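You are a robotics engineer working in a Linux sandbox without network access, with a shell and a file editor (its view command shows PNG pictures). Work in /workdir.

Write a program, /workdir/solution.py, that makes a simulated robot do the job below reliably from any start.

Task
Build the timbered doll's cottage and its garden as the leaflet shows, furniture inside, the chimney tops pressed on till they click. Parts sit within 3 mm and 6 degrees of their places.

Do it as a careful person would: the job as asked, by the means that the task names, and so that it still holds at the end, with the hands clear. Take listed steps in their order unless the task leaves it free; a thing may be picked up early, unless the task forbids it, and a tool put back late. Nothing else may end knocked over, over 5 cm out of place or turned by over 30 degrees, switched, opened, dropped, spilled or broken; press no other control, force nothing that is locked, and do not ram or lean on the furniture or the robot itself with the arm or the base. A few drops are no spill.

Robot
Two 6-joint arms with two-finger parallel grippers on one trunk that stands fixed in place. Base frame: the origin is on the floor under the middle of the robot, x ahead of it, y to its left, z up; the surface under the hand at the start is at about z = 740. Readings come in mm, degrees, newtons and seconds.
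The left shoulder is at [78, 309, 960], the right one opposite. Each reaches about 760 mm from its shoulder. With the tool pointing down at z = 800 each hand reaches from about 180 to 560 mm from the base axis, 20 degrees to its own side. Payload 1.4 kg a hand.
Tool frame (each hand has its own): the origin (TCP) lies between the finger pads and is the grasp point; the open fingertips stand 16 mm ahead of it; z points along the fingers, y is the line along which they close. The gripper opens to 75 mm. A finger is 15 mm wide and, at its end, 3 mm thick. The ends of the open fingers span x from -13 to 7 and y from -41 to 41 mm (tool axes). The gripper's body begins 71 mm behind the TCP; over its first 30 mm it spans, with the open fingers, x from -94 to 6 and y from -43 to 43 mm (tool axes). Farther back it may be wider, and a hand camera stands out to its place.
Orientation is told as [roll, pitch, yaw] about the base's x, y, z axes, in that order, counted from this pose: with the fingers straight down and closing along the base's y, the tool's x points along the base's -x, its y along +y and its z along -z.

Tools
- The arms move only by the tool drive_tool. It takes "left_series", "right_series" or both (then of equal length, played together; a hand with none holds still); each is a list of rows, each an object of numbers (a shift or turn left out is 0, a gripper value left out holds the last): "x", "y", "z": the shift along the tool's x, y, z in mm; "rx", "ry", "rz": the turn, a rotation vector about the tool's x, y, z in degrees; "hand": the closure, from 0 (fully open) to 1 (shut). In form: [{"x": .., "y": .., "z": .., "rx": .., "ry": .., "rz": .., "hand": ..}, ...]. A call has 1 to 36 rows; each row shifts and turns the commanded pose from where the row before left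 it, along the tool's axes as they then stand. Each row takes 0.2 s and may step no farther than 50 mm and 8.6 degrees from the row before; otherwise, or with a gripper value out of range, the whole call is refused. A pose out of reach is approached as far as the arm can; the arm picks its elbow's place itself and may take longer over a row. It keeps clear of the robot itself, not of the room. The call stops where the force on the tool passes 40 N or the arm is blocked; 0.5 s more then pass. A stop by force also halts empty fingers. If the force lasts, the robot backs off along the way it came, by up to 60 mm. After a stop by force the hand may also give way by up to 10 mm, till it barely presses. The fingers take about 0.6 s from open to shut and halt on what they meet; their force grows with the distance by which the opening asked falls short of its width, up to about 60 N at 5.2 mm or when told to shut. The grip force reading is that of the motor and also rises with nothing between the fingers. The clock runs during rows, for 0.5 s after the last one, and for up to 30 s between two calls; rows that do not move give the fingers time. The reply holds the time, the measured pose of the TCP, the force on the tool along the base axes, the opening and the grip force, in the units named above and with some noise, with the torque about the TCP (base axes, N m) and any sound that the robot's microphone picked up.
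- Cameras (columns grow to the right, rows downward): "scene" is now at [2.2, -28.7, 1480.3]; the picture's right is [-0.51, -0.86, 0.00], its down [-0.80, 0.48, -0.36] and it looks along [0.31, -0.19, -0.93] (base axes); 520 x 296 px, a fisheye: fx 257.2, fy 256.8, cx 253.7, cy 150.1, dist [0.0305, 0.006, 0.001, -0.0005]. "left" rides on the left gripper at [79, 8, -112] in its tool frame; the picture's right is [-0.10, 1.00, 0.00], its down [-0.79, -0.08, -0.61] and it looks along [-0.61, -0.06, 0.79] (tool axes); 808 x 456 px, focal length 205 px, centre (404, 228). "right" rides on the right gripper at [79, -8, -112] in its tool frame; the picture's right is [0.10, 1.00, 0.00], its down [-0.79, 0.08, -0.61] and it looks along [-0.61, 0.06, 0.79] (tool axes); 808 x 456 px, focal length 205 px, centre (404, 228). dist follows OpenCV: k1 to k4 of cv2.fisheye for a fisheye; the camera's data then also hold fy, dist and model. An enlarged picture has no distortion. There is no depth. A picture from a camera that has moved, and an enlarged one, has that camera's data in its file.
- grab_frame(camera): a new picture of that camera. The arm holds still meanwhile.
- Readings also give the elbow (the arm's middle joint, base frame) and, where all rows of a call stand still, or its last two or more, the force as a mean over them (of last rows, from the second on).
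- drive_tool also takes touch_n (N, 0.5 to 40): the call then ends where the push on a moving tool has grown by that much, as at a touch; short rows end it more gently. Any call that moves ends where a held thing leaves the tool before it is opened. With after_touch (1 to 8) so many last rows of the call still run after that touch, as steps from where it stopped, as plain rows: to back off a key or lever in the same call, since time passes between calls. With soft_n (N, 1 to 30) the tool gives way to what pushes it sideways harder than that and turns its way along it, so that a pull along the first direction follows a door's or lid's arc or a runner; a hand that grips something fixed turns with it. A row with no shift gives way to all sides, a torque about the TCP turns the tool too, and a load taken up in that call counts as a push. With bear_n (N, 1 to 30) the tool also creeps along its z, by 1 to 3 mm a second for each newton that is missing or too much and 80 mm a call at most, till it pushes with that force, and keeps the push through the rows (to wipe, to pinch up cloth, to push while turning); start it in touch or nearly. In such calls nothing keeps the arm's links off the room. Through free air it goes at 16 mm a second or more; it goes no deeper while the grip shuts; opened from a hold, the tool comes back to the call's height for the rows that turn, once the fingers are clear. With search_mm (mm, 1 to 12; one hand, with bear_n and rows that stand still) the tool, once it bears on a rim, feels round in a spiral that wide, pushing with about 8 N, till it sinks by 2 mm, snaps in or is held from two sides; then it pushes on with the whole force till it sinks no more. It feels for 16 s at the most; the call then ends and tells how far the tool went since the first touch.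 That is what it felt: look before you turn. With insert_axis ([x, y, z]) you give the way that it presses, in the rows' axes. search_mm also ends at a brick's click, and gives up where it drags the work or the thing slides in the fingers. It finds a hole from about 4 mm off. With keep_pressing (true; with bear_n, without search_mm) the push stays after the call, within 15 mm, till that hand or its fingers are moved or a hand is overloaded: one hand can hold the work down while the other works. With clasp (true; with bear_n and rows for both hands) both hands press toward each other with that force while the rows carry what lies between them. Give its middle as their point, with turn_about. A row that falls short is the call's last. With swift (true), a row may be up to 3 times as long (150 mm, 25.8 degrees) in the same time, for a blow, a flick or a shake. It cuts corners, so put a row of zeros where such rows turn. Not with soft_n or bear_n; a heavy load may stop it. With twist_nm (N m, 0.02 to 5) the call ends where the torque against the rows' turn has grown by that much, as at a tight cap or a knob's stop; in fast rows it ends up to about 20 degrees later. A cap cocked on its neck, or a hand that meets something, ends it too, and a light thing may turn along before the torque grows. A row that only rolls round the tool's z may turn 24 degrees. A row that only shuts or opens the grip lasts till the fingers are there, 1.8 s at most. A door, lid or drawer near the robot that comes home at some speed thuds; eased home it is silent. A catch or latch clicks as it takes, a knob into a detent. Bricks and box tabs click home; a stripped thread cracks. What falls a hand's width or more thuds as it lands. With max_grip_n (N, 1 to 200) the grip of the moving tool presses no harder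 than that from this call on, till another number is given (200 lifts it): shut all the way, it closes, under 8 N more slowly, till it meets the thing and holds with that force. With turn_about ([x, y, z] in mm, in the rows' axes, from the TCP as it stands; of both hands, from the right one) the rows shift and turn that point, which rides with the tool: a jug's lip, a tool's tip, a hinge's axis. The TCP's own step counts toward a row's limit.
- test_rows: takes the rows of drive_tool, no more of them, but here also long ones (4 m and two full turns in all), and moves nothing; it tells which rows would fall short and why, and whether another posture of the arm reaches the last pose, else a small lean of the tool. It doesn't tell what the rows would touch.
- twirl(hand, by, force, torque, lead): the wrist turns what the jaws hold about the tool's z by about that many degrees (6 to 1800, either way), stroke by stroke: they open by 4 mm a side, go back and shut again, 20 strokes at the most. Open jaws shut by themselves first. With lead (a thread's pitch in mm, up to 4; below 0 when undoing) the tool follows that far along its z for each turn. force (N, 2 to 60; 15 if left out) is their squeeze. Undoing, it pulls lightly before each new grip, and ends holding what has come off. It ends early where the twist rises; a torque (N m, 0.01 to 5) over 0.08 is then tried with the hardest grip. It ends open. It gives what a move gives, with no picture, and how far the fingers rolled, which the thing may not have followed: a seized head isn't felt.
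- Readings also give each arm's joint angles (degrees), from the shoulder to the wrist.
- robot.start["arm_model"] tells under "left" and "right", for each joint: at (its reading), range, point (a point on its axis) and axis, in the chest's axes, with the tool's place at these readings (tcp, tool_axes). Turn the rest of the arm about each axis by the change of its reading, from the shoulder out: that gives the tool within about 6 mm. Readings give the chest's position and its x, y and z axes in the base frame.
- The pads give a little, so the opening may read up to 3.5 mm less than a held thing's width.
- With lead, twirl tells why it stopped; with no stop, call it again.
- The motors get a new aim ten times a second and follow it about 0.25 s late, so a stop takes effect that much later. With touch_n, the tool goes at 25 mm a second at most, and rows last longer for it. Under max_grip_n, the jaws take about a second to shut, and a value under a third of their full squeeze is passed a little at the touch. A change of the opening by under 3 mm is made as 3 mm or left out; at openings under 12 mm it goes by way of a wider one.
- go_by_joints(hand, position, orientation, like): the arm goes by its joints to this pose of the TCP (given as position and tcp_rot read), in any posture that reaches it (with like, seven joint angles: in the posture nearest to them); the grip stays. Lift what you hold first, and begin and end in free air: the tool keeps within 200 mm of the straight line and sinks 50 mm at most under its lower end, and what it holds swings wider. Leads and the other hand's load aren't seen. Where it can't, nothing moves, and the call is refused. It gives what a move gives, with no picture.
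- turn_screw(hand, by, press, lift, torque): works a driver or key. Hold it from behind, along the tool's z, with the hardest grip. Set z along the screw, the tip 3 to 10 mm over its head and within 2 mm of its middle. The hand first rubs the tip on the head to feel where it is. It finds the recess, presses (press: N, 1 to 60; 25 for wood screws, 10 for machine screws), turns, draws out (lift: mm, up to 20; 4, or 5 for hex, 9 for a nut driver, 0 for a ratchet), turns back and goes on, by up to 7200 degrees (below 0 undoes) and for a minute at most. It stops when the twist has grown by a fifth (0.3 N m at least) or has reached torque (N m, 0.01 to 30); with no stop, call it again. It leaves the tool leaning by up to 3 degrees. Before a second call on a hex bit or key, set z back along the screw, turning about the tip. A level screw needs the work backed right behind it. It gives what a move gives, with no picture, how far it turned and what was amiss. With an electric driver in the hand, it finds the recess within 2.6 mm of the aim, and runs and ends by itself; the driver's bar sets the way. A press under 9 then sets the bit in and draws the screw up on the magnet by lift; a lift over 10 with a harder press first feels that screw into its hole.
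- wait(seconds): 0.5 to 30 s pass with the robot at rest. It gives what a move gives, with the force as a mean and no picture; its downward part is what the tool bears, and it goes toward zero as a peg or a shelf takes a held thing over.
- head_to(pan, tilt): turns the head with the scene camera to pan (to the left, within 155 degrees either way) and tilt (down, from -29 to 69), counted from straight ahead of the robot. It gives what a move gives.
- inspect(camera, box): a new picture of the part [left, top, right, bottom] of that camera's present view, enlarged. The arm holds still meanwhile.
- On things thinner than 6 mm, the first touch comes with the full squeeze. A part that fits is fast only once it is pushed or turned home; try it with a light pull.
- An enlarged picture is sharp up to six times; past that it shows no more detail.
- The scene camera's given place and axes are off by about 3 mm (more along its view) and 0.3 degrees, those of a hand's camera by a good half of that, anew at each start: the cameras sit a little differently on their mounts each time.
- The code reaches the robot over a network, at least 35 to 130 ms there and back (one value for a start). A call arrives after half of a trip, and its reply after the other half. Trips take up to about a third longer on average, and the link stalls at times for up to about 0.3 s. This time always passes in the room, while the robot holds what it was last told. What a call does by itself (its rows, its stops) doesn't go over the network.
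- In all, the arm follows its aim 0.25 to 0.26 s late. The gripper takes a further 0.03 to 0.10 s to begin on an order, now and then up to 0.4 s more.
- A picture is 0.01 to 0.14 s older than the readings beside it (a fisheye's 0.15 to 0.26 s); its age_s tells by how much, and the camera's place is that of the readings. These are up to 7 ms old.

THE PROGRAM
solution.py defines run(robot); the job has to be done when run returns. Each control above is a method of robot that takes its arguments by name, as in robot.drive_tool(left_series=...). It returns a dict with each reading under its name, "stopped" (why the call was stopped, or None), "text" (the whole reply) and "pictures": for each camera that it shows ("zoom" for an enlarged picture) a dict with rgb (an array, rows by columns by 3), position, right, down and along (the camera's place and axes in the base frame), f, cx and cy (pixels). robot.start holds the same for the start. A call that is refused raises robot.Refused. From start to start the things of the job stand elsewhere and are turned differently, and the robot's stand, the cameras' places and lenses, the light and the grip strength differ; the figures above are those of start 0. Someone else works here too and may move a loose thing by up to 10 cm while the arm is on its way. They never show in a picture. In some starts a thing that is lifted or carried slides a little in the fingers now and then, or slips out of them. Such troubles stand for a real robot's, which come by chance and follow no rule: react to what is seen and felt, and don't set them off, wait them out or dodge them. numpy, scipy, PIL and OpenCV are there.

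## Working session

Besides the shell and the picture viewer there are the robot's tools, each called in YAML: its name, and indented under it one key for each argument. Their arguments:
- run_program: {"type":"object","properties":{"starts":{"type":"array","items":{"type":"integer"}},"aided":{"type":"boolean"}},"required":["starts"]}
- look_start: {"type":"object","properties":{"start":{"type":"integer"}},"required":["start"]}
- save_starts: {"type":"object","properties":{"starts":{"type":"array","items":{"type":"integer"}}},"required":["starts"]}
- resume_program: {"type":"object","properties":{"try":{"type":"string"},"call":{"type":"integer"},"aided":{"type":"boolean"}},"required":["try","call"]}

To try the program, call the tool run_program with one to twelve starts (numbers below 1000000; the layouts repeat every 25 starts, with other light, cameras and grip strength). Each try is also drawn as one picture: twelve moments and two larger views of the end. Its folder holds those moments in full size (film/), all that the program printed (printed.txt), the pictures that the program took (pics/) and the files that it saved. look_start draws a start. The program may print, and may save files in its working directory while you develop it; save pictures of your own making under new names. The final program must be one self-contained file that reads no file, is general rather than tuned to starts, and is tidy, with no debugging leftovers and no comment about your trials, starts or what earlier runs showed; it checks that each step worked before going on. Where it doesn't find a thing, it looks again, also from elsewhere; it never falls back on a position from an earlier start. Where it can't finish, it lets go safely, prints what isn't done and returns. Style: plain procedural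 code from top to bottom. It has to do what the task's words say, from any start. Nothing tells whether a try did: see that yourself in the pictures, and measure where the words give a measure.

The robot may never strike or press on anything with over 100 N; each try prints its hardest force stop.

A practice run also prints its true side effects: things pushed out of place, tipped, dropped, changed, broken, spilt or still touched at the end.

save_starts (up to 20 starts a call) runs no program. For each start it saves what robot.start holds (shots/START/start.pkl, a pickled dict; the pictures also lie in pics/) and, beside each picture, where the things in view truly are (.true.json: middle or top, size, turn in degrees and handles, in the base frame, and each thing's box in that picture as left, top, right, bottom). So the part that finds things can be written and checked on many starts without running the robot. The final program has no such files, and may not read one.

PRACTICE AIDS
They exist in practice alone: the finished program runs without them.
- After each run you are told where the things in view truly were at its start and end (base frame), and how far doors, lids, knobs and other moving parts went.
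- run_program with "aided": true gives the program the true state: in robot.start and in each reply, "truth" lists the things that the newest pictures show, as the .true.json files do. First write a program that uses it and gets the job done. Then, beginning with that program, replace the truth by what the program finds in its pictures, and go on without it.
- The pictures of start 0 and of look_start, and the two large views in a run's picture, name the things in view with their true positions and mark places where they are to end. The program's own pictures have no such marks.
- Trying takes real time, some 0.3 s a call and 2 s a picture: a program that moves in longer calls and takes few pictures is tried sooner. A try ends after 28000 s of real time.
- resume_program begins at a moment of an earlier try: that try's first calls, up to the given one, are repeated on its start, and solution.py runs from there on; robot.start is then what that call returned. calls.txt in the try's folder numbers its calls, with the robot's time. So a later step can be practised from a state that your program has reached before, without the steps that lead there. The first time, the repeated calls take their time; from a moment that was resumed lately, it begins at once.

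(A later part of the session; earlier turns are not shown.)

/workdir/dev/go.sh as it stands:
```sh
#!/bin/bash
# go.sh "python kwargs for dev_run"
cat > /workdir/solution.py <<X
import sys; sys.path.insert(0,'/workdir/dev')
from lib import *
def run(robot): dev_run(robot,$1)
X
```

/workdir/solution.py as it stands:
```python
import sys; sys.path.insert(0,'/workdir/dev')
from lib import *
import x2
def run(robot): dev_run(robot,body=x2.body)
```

View /workdir/v/a.png

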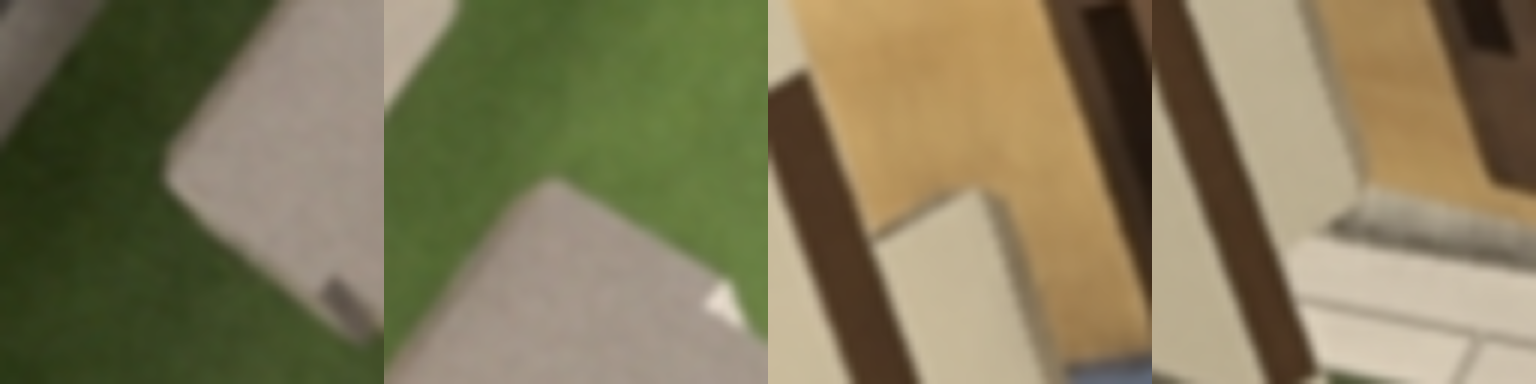

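```bash
cd /workdir && dev/go.sh "" && wc -l src/*.py && cat src/a_geom.py src/b_kit.py
```

```text
   171 src/a_geom.py
   240 src/b_kit.py
   233 src/c_see.py
   168 src/d_arm.py
   147 src/e_plan.py
   340 src/e_route.py
   131 src/f_move.py
   174 src/g_look.py
   336 src/h_find.py
   301 src/i_work.py
    82 src/y_run.py
  2323 total
import cv2
import numpy as np
from scipy.spatial import ConvexHull
from scipy.spatial.transform import Rotation

# ---------------------------------------------------------------------------
# Poses: 4 x 4 matrices, millimetres; angles in degrees unless named otherwise
# ---------------------------------------------------------------------------

DOWN = np.diag([-1.0, 1.0, -1.0])
X, Y, Z = np.eye(3)


def unit(v):
    v = np.asarray(v, float)
    return v / (np.linalg.norm(v, axis=-1, keepdims=True) + 1e-12)


def rodrigues(radians):
    return cv2.Rodrigues(np.array(radians, float))[0]


def turn(axis, degrees):
    return rodrigues(unit(axis) * np.radians(degrees))


def rotvec(R):
    return Rotation.from_matrix(R).as_rotvec()


def pose(p=(0, 0, 0), R=None):
    T = np.eye(4)
    T[:3, 3] = p
    if R is not None:
        T[:3, :3] = R
    return T


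def flat_pose(x, y, z=0.0, yaw=0.0):
    return pose((x, y, z), turn(Z, yaw))


def inverse(T):
    return pose(-T[:3, :3].T @ T[:3, 3], T[:3, :3].T)


def apply(T, points):
    return np.asarray(points, float) @ T[:3, :3].T + T[:3, 3]


def shifted(T, shift):
    return pose(T[:3, 3] + shift, T[:3, :3])


def turned(T, R, about):
    return pose(about + R @ (T[:3, 3] - about), R @ T[:3, :3])


def nudged(T, twist):
    """T moved by a twist: a shift and a turn in radians about its own origin."""
    return pose(T[:3, 3] + twist[:3], rodrigues(twist[3:]) @ T[:3, :3])


def twist_between(A, B):
    """The twist that takes pose A to pose B."""
    return np.r_[B[:3, 3] - A[:3, 3], rotvec(B[:3, :3] @ A[:3, :3].T)]


def gap(A, B):
    """Distance and angle between two poses."""
    d = twist_between(A, B)
    return np.linalg.norm(d[:3]), np.degrees(np.linalg.norm(d[3:]))


def yaw_of(T):
    return np.degrees(np.arctan2(T[1, 0], T[0, 0]))


def angle_between(a, b):
    return np.degrees(np.arccos(np.clip(unit(a) @ unit(b), -1, 1)))


# ---------------------------------------------------------------------------
# Shapes: unions of coloured convex solids
# ---------------------------------------------------------------------------

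MAX_PLANES = 26


def solid(points, colour, smooth=False):
    """The convex hull of points, as planes and edges."""
    points = np.asarray(points, float)
    hull = ConvexHull(points)
    planes = []
    for plane in hull.equations:
        if not any(np.abs(plane - known).max() < 1e-4 for known in planes):
            planes.append(plane)
    edges = []
    for i, neighbours in enumerate(hull.neighbors):
        for j in neighbours[neighbours > i]:
            a, b = hull.equations[i, :3], hull.equations[j, :3]
            if a @ b < 0.9999:
                ends = np.intersect1d(hull.simplices[i], hull.simplices[j])
                edges.append((points[ends[0]], points[ends[1]], a, b, smooth and a @ b > 0.8))
    planes += [planes[0]] * (MAX_PLANES - len(planes))
    return {"points": points[hull.vertices], "planes": np.array(planes), "edges": edges,
            "colour": np.array(colour, float)}


def block(x0, x1, y0, y1, z0, z1, colour):
    return solid([(x, y, z) for x in (x0, x1) for y in (y0, y1) for z in (z0, z1)], colour)


def box(x, y, dx, dy, z0, z1, colour):
    return block(x - dx / 2, x + dx / 2, y - dy / 2, y + dy / 2, z0, z1, colour)


def circle(x, y, z, radius, n=20):
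    a = np.arange(n) * 2 * np.pi / n
    return np.c_[x + radius * np.cos(a), y + radius * np.sin(a), np.full(n, z)]


def cone(x, y, r0, r1, z0, z1, colour, n=20):
    return solid(np.r_[circle(x, y, z0, r0, n), circle(x, y, z1, r1, n)], colour, True)


def disc(x, y, radius, z0, z1, colour, n=20):
    return cone(x, y, radius, radius, z0, z1, colour, n)


def ring(x, y, inner, outer, z0, z1, colour, n=16):
    rims = [circle(x, y, z, r, n) for z in (z0, z1) for r in (inner, outer)]
    return [solid([rim[k] for rim in rims for k in (i - 1, i)], colour, True) for i in range(n)]


def frame(x, y, dx, dy, wall, z0, z1, colour):
    """Four walls around a pocket of dx by dy."""
    return ([box(x + s * (dx + wall) / 2, y, wall, dy + 2 * wall, z0, z1, colour) for s in (-1, 1)]
            + [box(x, y + s * (dy + wall) / 2, dx, wall, z0, z1, colour) for s in (-1, 1)])


def skin(solids, spacing):
    """Points all over the surface of solids, their corners among them."""
    found = [s["points"] for s in solids]
    for s in solids:
        for a, b, c in s["points"][ConvexHull(s["points"]).simplices]:
            n = int(2 * max(np.linalg.norm(b - a), np.linalg.norm(c - a)) / spacing) + 1
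            u, v = np.mgrid[:n + 1, :n + 1].reshape(2, -1, 1) / n
            found.append((a + u * (b - a) + v * (c - a))[(u + v)[:, 0] < 1.001])
    points = np.concatenate(found)
    return points[np.unique(np.round(points / spacing), axis=0, return_index=True)[1]]


def shape(solids, spacing=1.5):
    """Packs solids into arrays, with sample points along their edges."""
    samples = []
    for s in solids:
        for a, b, n0, n1, smooth in s["edges"]:
            length = np.linalg.norm(b - a)
            count = max(1, int(length / spacing))
            for k in range(count if length > 0.8 else 0):
                samples.append(np.r_[a + (b - a) * (k + 0.5) / count, (b - a) / length, n0, n1,
                                     smooth, length / count, (k * 0.618 + len(samples) // 97 * 0.37) % 1])
    samples = np.array(samples)
    low = np.array([s["points"].min(0) for s in solids])
    high = np.array([s["points"].max(0) for s in solids])
    return {"planes": np.array([s["planes"] for s in solids]), "low": low, "high": high,
            "colours": np.array([s["colour"] for s in solids]),
            "points": np.concatenate([s["points"] for s in solids]),
            "at": samples[:, :3], "along": samples[:, 3:6], "sides": samples[:, 6:12].reshape(-1, 2, 3),
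            "smooth": samples[:, 12] > 0, "length": samples[:, 13], "lot": samples[:, 14]}


# ---------------------------------------------------------------------------
# The kit. Its frame lies on the mat under the middle of the cottage, x to the
# back, y to the left. A part's frame lies in the middle of its underside.
# ---------------------------------------------------------------------------

GRASS, PINE, STONE, OAK = (103, 130, 60), (178, 142, 92), (172, 161, 137), (91, 64, 43)
MAT, EARTH, BRASS, PLASTER = (139, 116, 92), (113, 92, 68), (155, 108, 32), (262, 248, 214)
BEAM, RED, GLASS, BRICK = (98, 71, 48), (180, 87, 65), (110, 130, 140), (183, 105, 75)
SLATE, TILE, PINK, CLAY = (119, 119, 122), (188, 102, 74), (216, 151, 151), (203, 121, 79)
LEAF, BARK, CASK, BLUE = (90, 123, 67), (84, 58, 39), (150, 104, 64), (80, 96, 124)
WHITE, CAP, SOOT, STEEL = (225, 210, 184), (163, 150, 127), (58, 50, 42), (85, 85, 82)
TABLE = (215, 203, 180)
MASK = (-1, -1, -1)  # the colour of what pictures are not asked about

TABLE_Z, LAWN_Z, POST_Z = -9.0, 13.6, 71.6
LOFT_Z = POST_Z + 5
ROOF_Z = 71.6
STUB_Z = ROOF_Z + 69.4
CAP_Z = STUB_Z + 24
MAT_BOX = (-254.0, 65.7, -389.6, 389.6)
TABLE_FRONT = -290.0


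def lathe(profile, colour):
    """A turned shape from pairs of radius and height."""
    return [cone(0, 0, a[0], b[0], a[1], b[1], colour) for a, b in zip(profile, profile[1:])]


def prism(outline, x0, x1, colour):
    return solid([(x, y, z) for x in (x0, x1) for y, z in outline], colour)


def painted(y0, y1, z0, z1, colour):
    return block(-2.1, 2.1, y0, y1, z0, z1, colour)


def foot(dx, dy, inset, height, colour):
    """The bevelled lower end of a part."""
    return solid([(a * (dx / 2 - less), b * (dy / 2 - less), z) for a in (-1, 1) for b in (-1, 1)
                  for less, z in ((inset, 0), (0, height))], colour)


def wall_solids(length, studs=(), sill=True):
    end = length / 2 - 3.5
    return ([box(0, 0, 4, length, 2, 57.6, PLASTER), foot(4, length, 1, 2, PLASTER), painted(-end, end, 52, 56, BEAM)]
            + [painted(-end, end, z, z + 4, BEAM) for z in (2, 16) if sill]
            + [painted(y - 1.9, y + 1.9, 6, 52, BEAM) for y in studs])


def gable_solids():
    return [prism([(-41, 8), (41, 8), (0, 49)], -2, 2, PLASTER), box(0, 0, 4, 60, 0, 8, PLASTER),
            painted(-14, 14, 30.8, 34, BEAM), painted(-37, 37, 8, 11.4, BEAM)]


def fence_solids():
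    outline = [(-2.1, 8), (2.1, 8), (-2.1, 26), (2.1, 26), (0, 29)]
    return ([box(0, 0, 4, 62, 0, 8, WHITE), box(0, 0, 2.5, 60, 18, 21.5, WHITE)]
            + [prism([(7 * k + y, z) for y, z in outline], -2, 2, WHITE) for k in range(-4, 5)])


def loft_solids():
    solids = [box(0, 0, 96, 156, 0, 5, PINE), box(0, 0, 40, 5, 5, 29, PLASTER)] + frame(0, 33, 22, 38, 3, 5, 8, BLUE)
    for y in (-70, 70):
        solids += [box(0, y + s * 3.95, 61.2, 3.1, 5, 13, OAK) for s in (-1, 1)]
        solids += [solid([(s * x, y + dy, z) for dy in (-5.5, 5.5)
                          for x, z in ((30.6, 5), (45, 5), (45, 7.5), (39.5, 13), (30.6, 13))], OAK) for s in (-1, 1)]
    return solids


def roof_solids():
    slabs = [solid([(s * x, y, z) for y in (-82, 82) for x, z in ((57.4, 2.4), (55, 0), (0, 59.6), (0, 54.8))], SLATE)
             for s in (-1, 1)]
    peg = [(a * w, b * w - 48, z) for a in (-1, 1) for b in (-1, 1) for w, z in ((5, 69.4), (5, 76), (3.8, 78))]
    return slabs + [box(0, 0, 8, 163.2, 55.6, 68, TILE), box(0, -48, 20, 22, 49.6, 69.4, BRICK), solid(peg, PINE)]


def chimney_solids():
    pegs = [cone(0, y, 2.5, r, z0, z1, PINE, 12) for y in (-10, 10) for r, z0, z1 in ((2.5, 24, 29.4), (1.5, 29.4, 31))]
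    return [box(0, 0, 20, 22, 0, 20, BRICK), box(0, 0, 22, 34, 20, 24, CAP)] + pegs


def post_solids():
    solids = []
    for sx in (-1, 1):
        for sy in (-1, 1):
            pieces = ((-2.5, 6, -2.5, 6), (-6, -2.5, 2.5, 6), (2.5, 6, -6, -2.5), (-6, -2.5, -6, -2.5))
            solids += [block(sx * (40 + a), sx * (40 + b), sy * (70 + c), sy * (70 + d), LAWN_Z, POST_Z, OAK)
                       for a, b, c, d in pieces]
            solids.append(disc(sx * 40, sy * 70, 2, POST_Z, POST_Z + 4, BRASS, 12))
        solids += [box(x, sx * 20, dx, dy, LAWN_Z, POST_Z, OAK)
                   for x, dx, dy in ((-44.25, 3.5, 12), (-40, 5, 5), (-35.75, 3.5, 12))]
    return solids


def garden_solids():
    z = LAWN_Z
    return ([box(-28, 0, 170, 250, 0, z - 0.1, GRASS), box(0, 0, 80, 140, z - 0.1, z, PINE),
             block(-112, -44, -11, 11, z - 0.1, z, STONE)]
            + frame(15, 28, 20, 44, 3, z, z + 4, OAK) + frame(0, -41, 38, 18, 3, z, z + 4, STONE)
            + frame(-100, 52, 4.7, 64.3, 3.6, z, z + 8, STONE) + frame(-100, -52, 4.7, 64.3, 3.6, z, z + 8, STONE)
            + ring(-36, -103, 10.9, 14.2, z, z + 4, STONE) + ring(-28, 106.2, 3.9, 8.4, z, z + 11.6, EARTH))


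def holder_solids(x, y, length, height):
    end = length / 2 + 7
    return ([box(x + s * 5.3, y, 5.8, 2 * end, 0, height, PINE) for s in (-1, 1)]
            + [box(x, y + s * (end - 3), 4.8, 6, 0, height, PINE) for s in (-1, 1)])


def kind(solids, faces, turns=(0, 180)):
    """A kind of part. Faces are what the pads may take: the axis they close along and a box.

    Turns are those about z that leave it the same; a turned part has none listed.
    """
    form = shape(solids)
    size = np.ptp(form["points"], axis=0).max()
    volumes = [ConvexHull(s["points"]).volume for s in solids]
    return {"shape": form, "skin": skin(solids, max(2.5, size / 25)), "size": size, "turns": turns,
            "centre": (form["points"].min(0) + form["points"].max(0)) / 2,
            "middle": np.average([s["points"].mean(0) for s in solids], 0, volumes),
            "faces": [(axis, np.reshape(b, (3, 2))) for axis, b in faces]}


def wall_kind(solids, length):
    return kind(solids, [(axis, (-2, 2, -length / 2, length / 2, 0, 57.6)) for axis in (0, 2)])


KINDS = {
    "stair": kind([block(-9, 9, 6 * k - 21, 21, 7 * k, 7 * k + 7, PINE) for k in range(7)],
                  [(0, (-9, 9, -21, 21, 0, 49)), (1, (-9, 9, 15, 21, 42, 49)), (1, (-9, 9, -21, 21, 0, 7)),
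                   (2, (-9, 9, 15, 21, 0, 49))], (0,)),
    "fireplace": kind([box(0, 0, 36, 16, 0, 22.5, BRICK), box(0, 0, 36.4, 16.4, 22.5, 26.3, OAK),
                       box(0, 0, 24, 16, 26.3, 46, BRICK), box(0, 0, 20, 16.2, 3.7, 19, SOOT)],
                      [(1, (-12, 12, -8, 8, 0, 46)), (0, (-12, 12, -8, 8, 26.3, 46)), (0, (-18, 18, -8, 8, 0, 26.3)),
                       (2, (-12, 12, -8, 8, 0, 46))]),
    "side wall": wall_kind(wall_solids(74, (-12, 12)), 74),
    "long wall": wall_kind(wall_solids(134, (-48, -24, 0, 24, 48)), 134),
    "door": wall_kind(wall_solids(34, sill=False) + [painted(-11, 11, 0, 46.1, RED)], 34),
    "window": wall_kind(wall_solids(44) + [painted(-8.4, 8.4, 26.6, 43, GLASS)], 44),
    "loft": kind(loft_solids(), [(1, (-20, 20, -2.5, 2.5, 5, 29)), (0, (-20, 20, -2.5, 2.5, 5, 29)),
                                 (2, (-48, 48, -60, 60, 0, 5))], (0,)),
    "cot": kind([block(-10, 10, -18, 15.6, 0, 8, OAK), block(-10, 10, 15.6, 18, 0, 17, OAK),
                 block(-6.8, 6.8, 7.4, 14.7, 8, 11.5, WHITE), block(-9.4, 9.4, -17.3, 6, 8, 11.7, PINK)],
                [(0, (-10, 10, -18, 18, 0, 10)), (1, (-10, 10, -18, 18, 0, 8)), (1, (-10, 10, 15.6, 18, 10, 17)),
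                 (2, (-9, 9, -17, 6, 0, 11.7))], (0,)),
    "gable": kind(gable_solids(), [(0, (-2, 2, -41, 41, 0, 49)), (1, (-2, 2, -30, 30, 0, 8)), (2, (-2, 2, -3, 3, 0, 49))]),
    "roof": kind(roof_solids(), [(0, (-4, 4, -37, 81, 56, 68)), (1, (-5, 5, -53, -43, 69.4, 76)),
                                 (1, (-10, 10, -59, -37, 52, 69.4)), (0, (-10, 10, -59, -37, 52, 69.4))], (0,)),
    "chimney": kind(chimney_solids(), [(0, (-11, 11, -17, 17, 10, 24)), (1, (-11, 11, -17, 17, 10, 24)),
                                       (0, (-10, 10, -11, 11, 0, 20)), (1, (-10, 10, -11, 11, 0, 20)),
                                       (2, (-10, 10, -6, 6, 0, 24))]),
    "pot": kind(lathe([(6, 0), (6, 2), (5.5, 3), (5.25, 12), (6, 13), (6, 15)], CLAY) + [disc(0, 0, 4, 15, 15.1, SOOT)],
                [(0, (-6, 6, -1, 1, 0, 15)), (2, (-6, 6, -6, 6, 0, 15))], ()),
    "barrel": kind(lathe([(9.3, 0), (10.6, 8.7), (10.6, 16.3), (9.3, 25)], CASK),
                   [(0, (-10.6, 10.6, -1, 1, 5, 20)), (2, (-9, 9, -9, 9, 0, 25))], ()),
    "tree": kind(lathe([(1.9, 0), (3.5, 2.5), (3.5, 36.5)], BARK)
                 + lathe([(5, 36.5), (13.1, 41.5), (16.1, 53), (13.2, 64.5), (4.9, 70.6)], LEAF),
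                 [(0, (-3.5, 3.5, -1, 1, 3, 36)), (0, (-16.1, 16.1, -1, 1, 48, 58))], ()),
    "fence": kind(fence_solids(), [(0, (-2, 2, -31, 31, 0, 27)), (1, (-2, 2, -31, 31, 0, 8)), (2, (-2, 2, -29, 29, 0, 29))]),
}

# The leaflet's steps in order: the kind of part, its place, and how deep it is sunk into what takes it.
STEPS = [
    ("stair", flat_pose(15, 28, LAWN_Z), 4), ("fireplace", flat_pose(0, -41, LAWN_Z), 4),
    ("long wall", flat_pose(40, 0, LAWN_Z), 58),
    ("side wall", flat_pose(0, -70, LAWN_Z, 90), 58), ("side wall", flat_pose(0, 70, LAWN_Z, 90), 58),
    ("door", flat_pose(-40, 0, LAWN_Z), 58),
    ("window", flat_pose(-40, -45, LAWN_Z), 58), ("window", flat_pose(-40, 45, LAWN_Z), 58),
    ("loft", flat_pose(0, 0, POST_Z), 4),
    ("cot", flat_pose(0, 33, LOFT_Z), 3),
    ("gable", flat_pose(0, 70, LOFT_Z, 90), 8), ("gable", flat_pose(0, -70, LOFT_Z, 90), 8),
    ("roof", flat_pose(0, 0, ROOF_Z), 6),
    ("chimney", flat_pose(0, -48, STUB_Z), 8.6),
    ("pot", flat_pose(0, -38, CAP_Z), 7), ("pot", flat_pose(0, -58, CAP_Z), 7),
    ("barrel", flat_pose(-36, -103, LAWN_Z), 4), ("tree", flat_pose(-28, 106.2, LAWN_Z), 11.6),
    ("fence", flat_pose(-100, 52, LAWN_Z), 8), ("fence", flat_pose(-100, -52, LAWN_Z), 8),
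]
BEARERS = {"cot": "loft", "gable": "loft", "roof": "loft", "chimney": "roof", "pot": "chimney"}

# The holders that are fixed to the mat: what they are made for, their place, the slot's length and depth.
HOLDERS = [("long wall", 33.6, 232, 134, 13), ("side wall", -70.4, 200, 74, 13), ("side wall", -18.4, 200, 74, 13),
           ("door", -18.4, 320, 34, 13), ("window", -70.4, 320, 44, 13), ("window", -122.4, 182, 44, 13),
           ("gable", -126.4, -215, 60, 7.8), ("gable", -74.4, -215, 60, 7.8),
           ("fence", -156.4, 55, 62, 9.8), ("fence", -156.4, -55, 62, 9.8)]

FIXED = ([(shape(solids), np.eye(4)) for solids in
          [garden_solids(), post_solids(), [block(*MAT_BOX, TABLE_Z, 0, MAT)],
           [box(-216.5, 45, 20, 20, 0, 14, PINE), disc(-216.5, 45, 4, 14, 14.1, OAK)]]
          + [holder_solids(*holder[1:]) for holder in HOLDERS]])


# ---------------------------------------------------------------------------
# The robot's own shape
# ---------------------------------------------------------------------------

# Sections of a finger: z, its rear edge and its thickness. The front edge is straight.
FINGER = [(16, -5, 1.9), (8, -13, 3.2), (-4, -23.5, 5.2), (-16, -33.5, 8.5), (-30, -47.5, 14.5),
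          (-42, -62, 19.5), (-52, -90, 23.5), (-62, -94, 23.5)]
FINGER_FRONT = 6.3


def finger_solids(side, colour, grow=0.0):
    sections = [[(x, side * y, z + grow) for x in (rear - grow, FINGER_FRONT + grow) for y in (-grow, thick + grow)]
                for z, rear, thick in FINGER]
    return [solid(a + b, colour) for a, b in zip(sections, sections[1:])] + [
        block(-94, FINGER_FRONT, 0, side * 24, -70, -62, colour)]


PALM = [block(-96, 7, -44, 44, -84, -61, MASK), disc(-44, 0, 31, -175, -84, MASK, 12),
        block(-96, -72, -16, 16, -105, -84, MASK), block(-15, 75, -14, 14, -126, -114, MASK),
        block(70, 102, -23, 23, -135, -102, MASK)]
LINKS = [block(-42, 42, -45, 45, 60, 309, MASK), block(-55, 55, -45, 45, -45, 292, MASK),
         block(-88, 35, -42, 42, -38, 106, MASK)]
WRIST = np.array([-44, 0, -166.3])

FINGER_SHAPES = [shape(finger_solids(side, STEEL)[:-1]) for side in (-1, 1)]
FINGER_MASKS = [shape(finger_solids(side, MASK, 0.7), 50) for side in (-1, 1)]
PALM_MASK, LINK_MASKS = shape(PALM, 50), [shape([link], 50) for link in LINKS]
FINGER_SKIN = np.r_[skin(finger_solids(1, MASK)[:3], 2.5), skin(finger_solids(1, MASK)[3:], 7)]
PALM_SKIN, LINK_SKINS = skin(PALM, 16), [skin([link], 40) for link in LINKS]
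HAND_CORNERS = np.array([[x, side * y, z, 1] for side in (-1, 1) for x, y, z in
                         ((6, 4, 16), (-5, 4, 16), (-94, 40, -58), (100, 22, -104), (-44, 45, -200))])
FINGER_SWEEP = np.concatenate([skin(finger_solids(1, MASK)[k:k + 2], spacing) for k, spacing in ((0, 3.5), (2, 7), (4, 11))])
FINGER_SWEEP[:, 1] += np.where(FINGER_SWEEP[:, 1] > 0.5, 3, 0.1)
FINGER_SWEEP = np.r_[FINGER_SWEEP, FINGER_SWEEP * [1, -1, 1]]
PALM_SWEEP = np.r_[PALM_SKIN, skin(PALM, 40) - 35 * Z]
HAND_OUTLINE = np.array([(x, side * y, z) for side in (-1, 1) for z in (16, 10, 4, -3, -10, -18, -27, -38, -50, -62)
                         for x in np.linspace(np.interp(z, *np.array(FINGER)[::-1, :2].T), FINGER_FRONT, 3)
                         for y in (0.1, 6 + np.interp(z, *np.array(FINGER)[::-1, ::2].T))]
                        + [(x, y, z) for x, z in ((-96, -84), (-75, -175), (7, -84), (102, -102), (102, -135), (60, -114)) for y in (-20, 20)])

# Where the arms must not go: the table, the leaning leaflet behind the mat, and the room's right side.
EASEL = solid([(x, y, z) for y in (-290, 290) for x, z in ((78, TABLE_Z), (240, 270), (400, 270), (400, TABLE_Z))], MASK)
LEAFLET = shape([EASEL], 999)
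ROOM = shape([block(TABLE_FRONT, 900, -900, 900, -200, TABLE_Z, MASK), block(-900, 900, -900, -665, -200, 900, MASK), EASEL], 999)
# The robot's platform and the mast of its head, in the base frame.
PLATFORM = (160, 146)  # how far ahead it ends, and how high it stands over the mat
TRUNK = shape([block(-300, 160, -420, 420, 500, 895, MASK), block(-300, 40, -70, 70, 895, 1600, MASK)], 999)
```

```bash
cd /workdir && cat src/i_work.py
```

```text
# ---------------------------------------------------------------------------
# Taking, passing and fitting parts
# ---------------------------------------------------------------------------

FIRM, LIGHT = 200, 8  # limits of the grip's force


def corners_of(kind, T, margin=4.0):
    return apply(T, box_corners(kind["shape"]["low"].min(0) - margin, kind["shape"]["high"].max(0) + margin))


def nearest_variant(kind, T, like):
    """The pose that puts a part where T does and is most like the pose like."""
    if not kind["turns"]:
        R = T[:3, :3].T @ like[:3, :3]
        return T @ flat_pose(0, 0, 0, np.degrees(np.arctan2(R[1, 0] - R[0, 1], R[0, 0] + R[1, 1])))
    return min(variants(kind, T), key=lambda variant: gap(variant, like)[1])


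def foot_errors(kind, T, goal):
    """How far the corners of a part's underside are beside their places at the most, and how far above them."""
    points = kind["shape"]["points"]
    foot = box_corners(points[points[:, 2] < 3].min(0), points[points[:, 2] < 3].max(0)) * [1, 1, 0] * bool(kind["turns"])
    errors = apply(T, foot) - apply(goal, foot)
    return np.linalg.norm(errors[:, :2], axis=1).max(), errors[:, 2].max()


def opening_for(job, part, hand, tool, width):
    """How wide the fingers may be opened around a part without meeting anything."""
    around = surroundings(job, hand, [part])
    rooms = {extra: clearance(around, finger_points(tool, width + extra), 3) for extra in (12, 9, 6)}
    return next(width + extra for extra, room in rooms.items() if room > rooms[6] - 0.3)


def holds(job, part):
    return job["arms"][part["hand"]]["width"] > max(part["width"] - 4.5, 0.6)


def note_held(job, part, hand, leg, tool):
    """Notes that a hand has shut on a part, having aimed for the pose tool."""
    slide = twist_between(np.eye(4), inverse(tool) @ tool_of(job["arms"][hand])) * [1, 0, 1, 0, 1, 0]
    job["arms"][hand]["held"] = part
    part.update({"hand": hand, "T": None, "in hand": inverse(leg["G"] @ nudged(np.eye(4), slide)), "width": leg["width"],
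                 "pad": leg["pad"], "expected": leg["expected"], "likeness": 0.7})


def note_free(job, part, T):
    part.update({"seen at": part_pose(job, part)[:3, 3], "T": T})
    job["arms"][part["hand"]]["held"], part["hand"] = None, None


def close_on(job, hand, tool, width, newtons=FIRM):
    """Slides the open fingers over a part to the true pose tool, and shuts them; tells whether they hold it."""
    arm = job["arms"][hand]
    approach(job, hand, backed(tool, BACK_OFF + 6), backed(tool, 20))
    for tolerance in (1.2, 1.5, 1.8, 4):
        error = approach(job, hand, backed(tool, 16), tool)
        DEBUG("   close_on", error[:3], np.degrees(error[3:]))
        if "out of reach" in job["reply"]["text"] and np.linalg.norm(error[:3]) > 3:
            break
        if np.linalg.norm(error[:3]) < tolerance:
            set_opening(job, hand, 0, max_grip_n=newtons)
            DEBUG("   grip", arm["width"], width, job["reply"][hand + "_grasp_force"])
            return max(width - 4.5, 0.6) < arm["width"] < width + (2 if newtons == FIRM else 6)
    return False


def lift(job, hand, rise, **options):
    """Raises the tool straight up, and then further from the shoulder."""
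    arm, tool = job["arms"][hand], tool_of(job["arms"][hand])
    aims = aims_through(arm, line(tool, shifted(tool, rise * Z), 7)) if rise else [arm["aim"]]
    q = solve_joints(arm, aims[-1])[0]
    drive(job, hand, aims + eased(arm, q, q - [0, 3.5, 0, 0, 0, 0], 30), still=0, **options)


def withdraw(job, hand, opening):
    """Opens the fingers and draws them back."""
    tool = tool_of(job["arms"][hand])
    set_opening(job, hand, opening)
    glide(job, hand, line(tool, shifted(backed(tool, BACK_OFF), 3 * Z), 7))


def take(job, part, leg):
    """Picks a part up, unless a last look shows that it does not lie as was thought."""
    hand, kind, thought = leg["hand"], KINDS[part["kind"]], part["T"]
    opening = opening_for(job, part, hand, leg["tool"], leg["width"] + abs(leg["lean"]) / 3)
    part["tried"].append((hand, leg["tool"]))
    arrive(job, hand, backed(leg["tool"], BACK_OFF), opening)
    take_stock(job, hand, corners_of(kind, thought, 90))
    if part["T"] is not thought:
        return
    view, bodies = look(job, hand, corners_of(kind, thought, 8)), scenery(job, [part])
    T, _, found = fit_part(kind, [view], bodies, thought, spread((2.5, 2.5, 0.6), (1.5, 1.5, 4)), (16, 10, 6, 3))
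    DEBUG("   last look %.2f" % found, twist_between(thought, T)[:3], np.degrees(twist_between(thought, T)[3:]))
    DEBUG_view(view, bodies, dict(part, T=T), "take")
    part["T"] = T if is_there(kind, T, [view], bodies, found) else None
    if part["T"] is None:
        take_stock(job, hand, corners_of(kind, thought, 120))
        return
    if gap(T, thought)[0] > 5 or gap(T, thought)[1] > 8:
        return
    # Leaning pads would wrench a part that stands in a slot, so they hold it lightly till it is out.
    tool = T @ inverse(thought) @ leg["tool"]
    if not close_on(job, hand, tool, leg["width"], LIGHT if leg["lean"] else FIRM):
        withdraw(job, hand, opening)
        return
    note_held(job, part, hand, leg, tool)
    lift(job, hand, rise_at(part, T))
    if leg["lean"]:
        set_opening(job, hand, 0, max_grip_n=FIRM)
        DEBUG("   tightened", job["arms"][hand]["width"], job["reply"][hand + "_grasp_force"])


def find_in_hand(job, part, views, bodies):
    """Where a part that has slid or turned between the pads may be now."""
    kind, tool, dice = KINDS[part["kind"]], tool_of(job["arms"][part["hand"]]), job["dice"]
    views = [weigh(view, bodies, 4) for view in views]

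    def vary(trials, step):
        slide = dice.normal(0, step, (len(trials), 3))
        return jostled(kind, trials, np.c_[4 * slide[:, :2] @ tool[:3, [0, 2]].T, 0.2 * slide[:, 2:] * tool[:3, 1]])

    seeds = vary(np.tile(part_pose(job, part), (1500, 1, 1)), 2.5)
    return climb(seeds, lambda trials: support_for(kind, trials, views)[0], vary)[0][0]


def measure_held(job, part, hands, points=np.zeros((0, 3))):
    """Finds how a held part sits in the hand, from views that also take in points; returns the views."""
    kind, T = KINDS[part["kind"]], part_pose(job, part)
    if not holds(job, part):
        raise Mishap(f"the {part['kind']} has slipped out")
    views, bodies = [look(job, hand, np.r_[corners_of(kind, T), points]) for hand in hands], scenery(job, [part])
    seen, cov, found = fit_part(kind, views, bodies, T, spread(2, 2), (14, 8, 5, 3, 2))
    if found < 0.8 * part["likeness"] or not is_there(kind, seen, views, bodies, found):
        wider = [look(job, hand, np.r_[corners_of(kind, T, 25), points]) for hand in hands]
        guess = fit_part(kind, wider, bodies, find_in_hand(job, part, wider, bodies), spread(2, 3), (14, 8, 5, 3))[0]
        again = fit_part(kind, views, bodies, guess, spread(2, 2), (8, 5, 3, 2))
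        DEBUG("   searched in hand %.2f -> %.2f" % (found, again[2]), gap(seen, again[0]))
        seen, cov, found = again if again[2] > found + 0.03 else (seen, cov, found)
    DEBUG("   held %.2f" % found, ["%.2f" % v["found"] for v in views], twist_between(T, seen)[:3], np.degrees(twist_between(T, seen)[3:]), "sd", np.sqrt(np.diag(cov))[:3])
    DEBUG_view(views, bodies, dict(part, T=seen), "held")
    if found < 0.25:
        raise Mishap(f"the {part['kind']} cannot be made out in the hand")
    part.update({"in hand": inverse(tool_of(job["arms"][part["hand"]])) @ seen, "likeness": found})
    return views


def let_go(job, part):
    hand = part["hand"]
    relax(job, hand)
    opening = opening_for(job, part, hand, tool_of(job["arms"][hand]), part["width"])
    note_free(job, part, part_pose(job, part))
    withdraw(job, hand, opening)


def stand_up(job, part, lean):
    """Loosens the grip on a panel that leans in the mouths of its grooves, and nudges it upright so that it slides down."""
    hand, T = part["hand"], part_pose(job, part)
    tool, pad = tool_of(job["arms"][hand]), apply(T, part["pad"])
    relax(job, hand)
    note_free(job, part, T)
    set_opening(job, hand, part["width"] + 9)
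    wrist, way = apply(tool, WRIST), -unit(T[:3, 2] * [1, 1, 0])
    angle = np.degrees((part["pad"][2] * np.sin(np.radians(abs(lean))) + 4.5) / np.linalg.norm(np.cross(pad - wrist, way)))
    glide(job, hand, line(tool, turned(tool, turn(np.cross(pad - wrist, way), angle), wrist), 1.5), still=4)
    withdraw(job, hand, part["width"] + 13)


def set_down(job, part, leg):
    """Puts a held part on the mat, to be taken anew."""
    hand = part["hand"]
    arm = job["arms"][hand]
    arrive(job, hand, shifted(leg["tool"], 18 * Z))
    measure_held(job, part, [hand])
    tool = leg["T"] @ inverse(part["in hand"])
    if gap(tool, leg["tool"])[0] > 6 or gap(tool, leg["tool"])[1] > 8:
        return
    approach(job, hand, shifted(tool, 24 * Z), shifted(tool, 6 * Z))
    drive(job, hand, [aim_for(arm, T) for T in line(shifted(tool, 6 * Z), tool, 3)] + [aim_for(arm, tool, -2 * Z)])
    let_go(job, part)
    part["T"] = leg["T"]
    lift(job, hand, 0)


def hand_over(job, part, leg):
    """Passes a held part to the other hand."""
    giver, taker = part["hand"], other_hand(part["hand"])
    thought, width = part["in hand"], part["width"]
    park(job, taker)
    travel(job, giver, joints_for(job["arms"][giver], leg["T"] @ inverse(thought)))
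    grip = leg["turn"] @ leg["G"]
    travel(job, taker, joints_for(job["arms"][taker], backed(part_pose(job, part) @ grip, STAND_OFF)), leg["width"] + 12)
    approach(job, taker, backed(part_pose(job, part) @ grip, STAND_OFF - 3), backed(part_pose(job, part) @ grip, 45), 0.9)
    measure_held(job, part, [taker, giver])
    if gap(thought, part["in hand"])[0] > 4 or gap(thought, part["in hand"])[1] > 6:
        return
    tool = part_pose(job, part) @ grip
    if not close_on(job, taker, tool, leg["width"]):
        withdraw(job, taker, leg["width"] + 12)
        return
    job["arms"][giver]["held"] = None
    note_held(job, part, taker, leg, tool)
    withdraw(job, giver, width + 12)
    glide(job, giver, line(tool_of(job["arms"][giver]), backed(tool_of(job["arms"][giver]), 30), 15), still=0)
    park(job, giver)


def call_watcher(job, part, points):
    """Brings the free hand's camera to see points from another side than the holding hand's; returns the hands that see."""
    hand, helper = part["hand"], other_hand(part["hand"])
    own = unit(((tool_of(job["arms"][hand]) @ job["arms"][hand]["mount"])[:3, 3] - points.mean(0)) * [1, 1, 0])
    return [hand] + [helper] * go_to_view(job, helper, points, lambda sides: 4 * (sides @ own) ** 2 + 2.5 * sides[:, 2] ** 2)


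def measure_bearer(job, part, views):
    bearer = bearer_of(job, part)
    if bearer:
        T, _, found = fit_part(KINDS[bearer["kind"]], views, scenery(job, [bearer]), bearer["T"], spread(0.8, 0.5), (8, 5, 3, 2))
        DEBUG("   bearer %.2f" % found, twist_between(bearer["goal"], T)[:3], np.degrees(twist_between(bearer["goal"], T)[3:]))
        bearer["T"] = T if found > 0.4 else bearer["T"]


def fit_in(job, part, leg):
    """Lowers a held part into its place, guided by the cameras, and lets it go."""
    hand, kind, depth = part["hand"], KINDS[part["kind"]], part["depth"]
    arm, lean = job["arms"][hand], turn(np.cross(leg["tool"][:3, 1], Z), leg["lean"])

    def place(sunk):
        goal = nearest_variant(kind, goal_of(job, part), leg["T"])
        return pose(goal[:3, 3] + (depth - sunk) * Z, lean @ goal[:3, :3])

    def tool(sunk):
        return place(sunk) @ inverse(part["in hand"])

    def measure():
        measure_bearer(job, part, measure_held(job, part, hands, mouth))

    def errors(sunk):
        return foot_errors(kind, part_pose(job, part), place(sunk))

    def lower(start, end, newtons):
        aims = [aim_for(arm, T) for T in line(tool(start), tool(end), 4)]
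        drive(job, hand, aims + [aim_for(arm, tool(end), -Z * newtons * share) for share in (0.5, 1)])
        DEBUG("   lowered to", end, "errors %.2f %.2f" % errors(end), arm["force"])

    planned, mouth = tool(0), corners_of(kind, place(0), 6) * [1, 1, 0] + (place(0)[2, 3] + 2) * Z
    part["tried"].append((hand, planned))
    arrive(job, hand, tool(-12))
    hands = call_watcher(job, part, np.r_[mouth, corners_of(kind, place(-4), 0)])
    measure()
    if gap(planned, tool(0))[0] > 6 or gap(planned, tool(0))[1] > 7:
        return
    first, clicks = min(leg["sunk"], 8), job["clicks"]
    for attempt in range(12):
        for rehearsal in range(6):
            approach(job, hand, tool(-4 - RUN_UP), tool(-4))
            DEBUG("   hover %.2f %.2f" % errors(-4))
            if errors(-4)[0] < 0.5 + 0.1 * rehearsal and abs(errors(-4)[1]) < 3:
                break
        measure()
        DEBUG("   aligned %.2f %.2f" % errors(-4))
        if errors(-4)[0] < 0.9 + 0.05 * attempt:
            lower(-4, first, 3)
            measure()
            DEBUG("   entered %.2f %.2f" % errors(first))
            if errors(first)[1] < (first - 2.5 if leg["lean"] or part["kind"] == "pot" else 1.3 + 0.25 * (first - 3)):
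                break
    else:
        lift(job, hand, 15)
        raise Mishap(f"the {part['kind']} does not go in")
    if leg["sunk"] > first:
        lower(first, leg["sunk"], 3)
    for newtons in (8, 13, 18, 23, 28, 33) if part["kind"] == "pot" else ():
        if job["clicks"] > clicks:
            break
        drive(job, hand, [aim_for(arm, tool(depth), -Z * newtons)], still=2)
        DEBUG("   pushed", newtons, "errors %.2f %.2f" % errors(depth), arm["force"], job["clicks"])
    if leg["lean"]:
        stand_up(job, part, leg["lean"])
    else:
        let_go(job, part)
    check_placed(job, part, hands)
    lift(job, hand, 0)


def check_placed(job, part, hands):
    """Measures how a part that was let go sits, and marks it done if that is well."""
    kind, bodies, left_at = KINDS[part["kind"]], scenery(job, [part]), part["T"]
    part["T"] = goal = nearest_variant(kind, goal_of(job, part), left_at)
    views = [look(job, hand, np.r_[corners_of(kind, goal, 8), corners_of(kind, left_at, 8)]) for hand in hands]
    T, _, found = fit_part(kind, views, bodies, goal, spread(2, 2), (14, 8, 5, 3, 2))
    if found < 0.6:
        fits = [fit_part(kind, views, bodies, guess, spread(2, 2), (14, 8, 5, 3, 2)) for guess in line(goal, left_at, 6)]
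        T, _, found = max(fits + [(T, None, found + 0.05)], key=lambda result: result[2])
    off, angle = gap(T, nearest_variant(kind, goal, T))
    DEBUG("   placed %.2f off %.2f angle %.2f" % (found, off, angle), T[:3, 3] - part["goal"][:3, 3])
    DEBUG_view(views, bodies, dict(part, T=T), "placed")
    part["T"] = T if is_there(kind, T, views, bodies, found) else None
    part["done"] = part["T"] is not None and off < 2 and angle < 3.5
```

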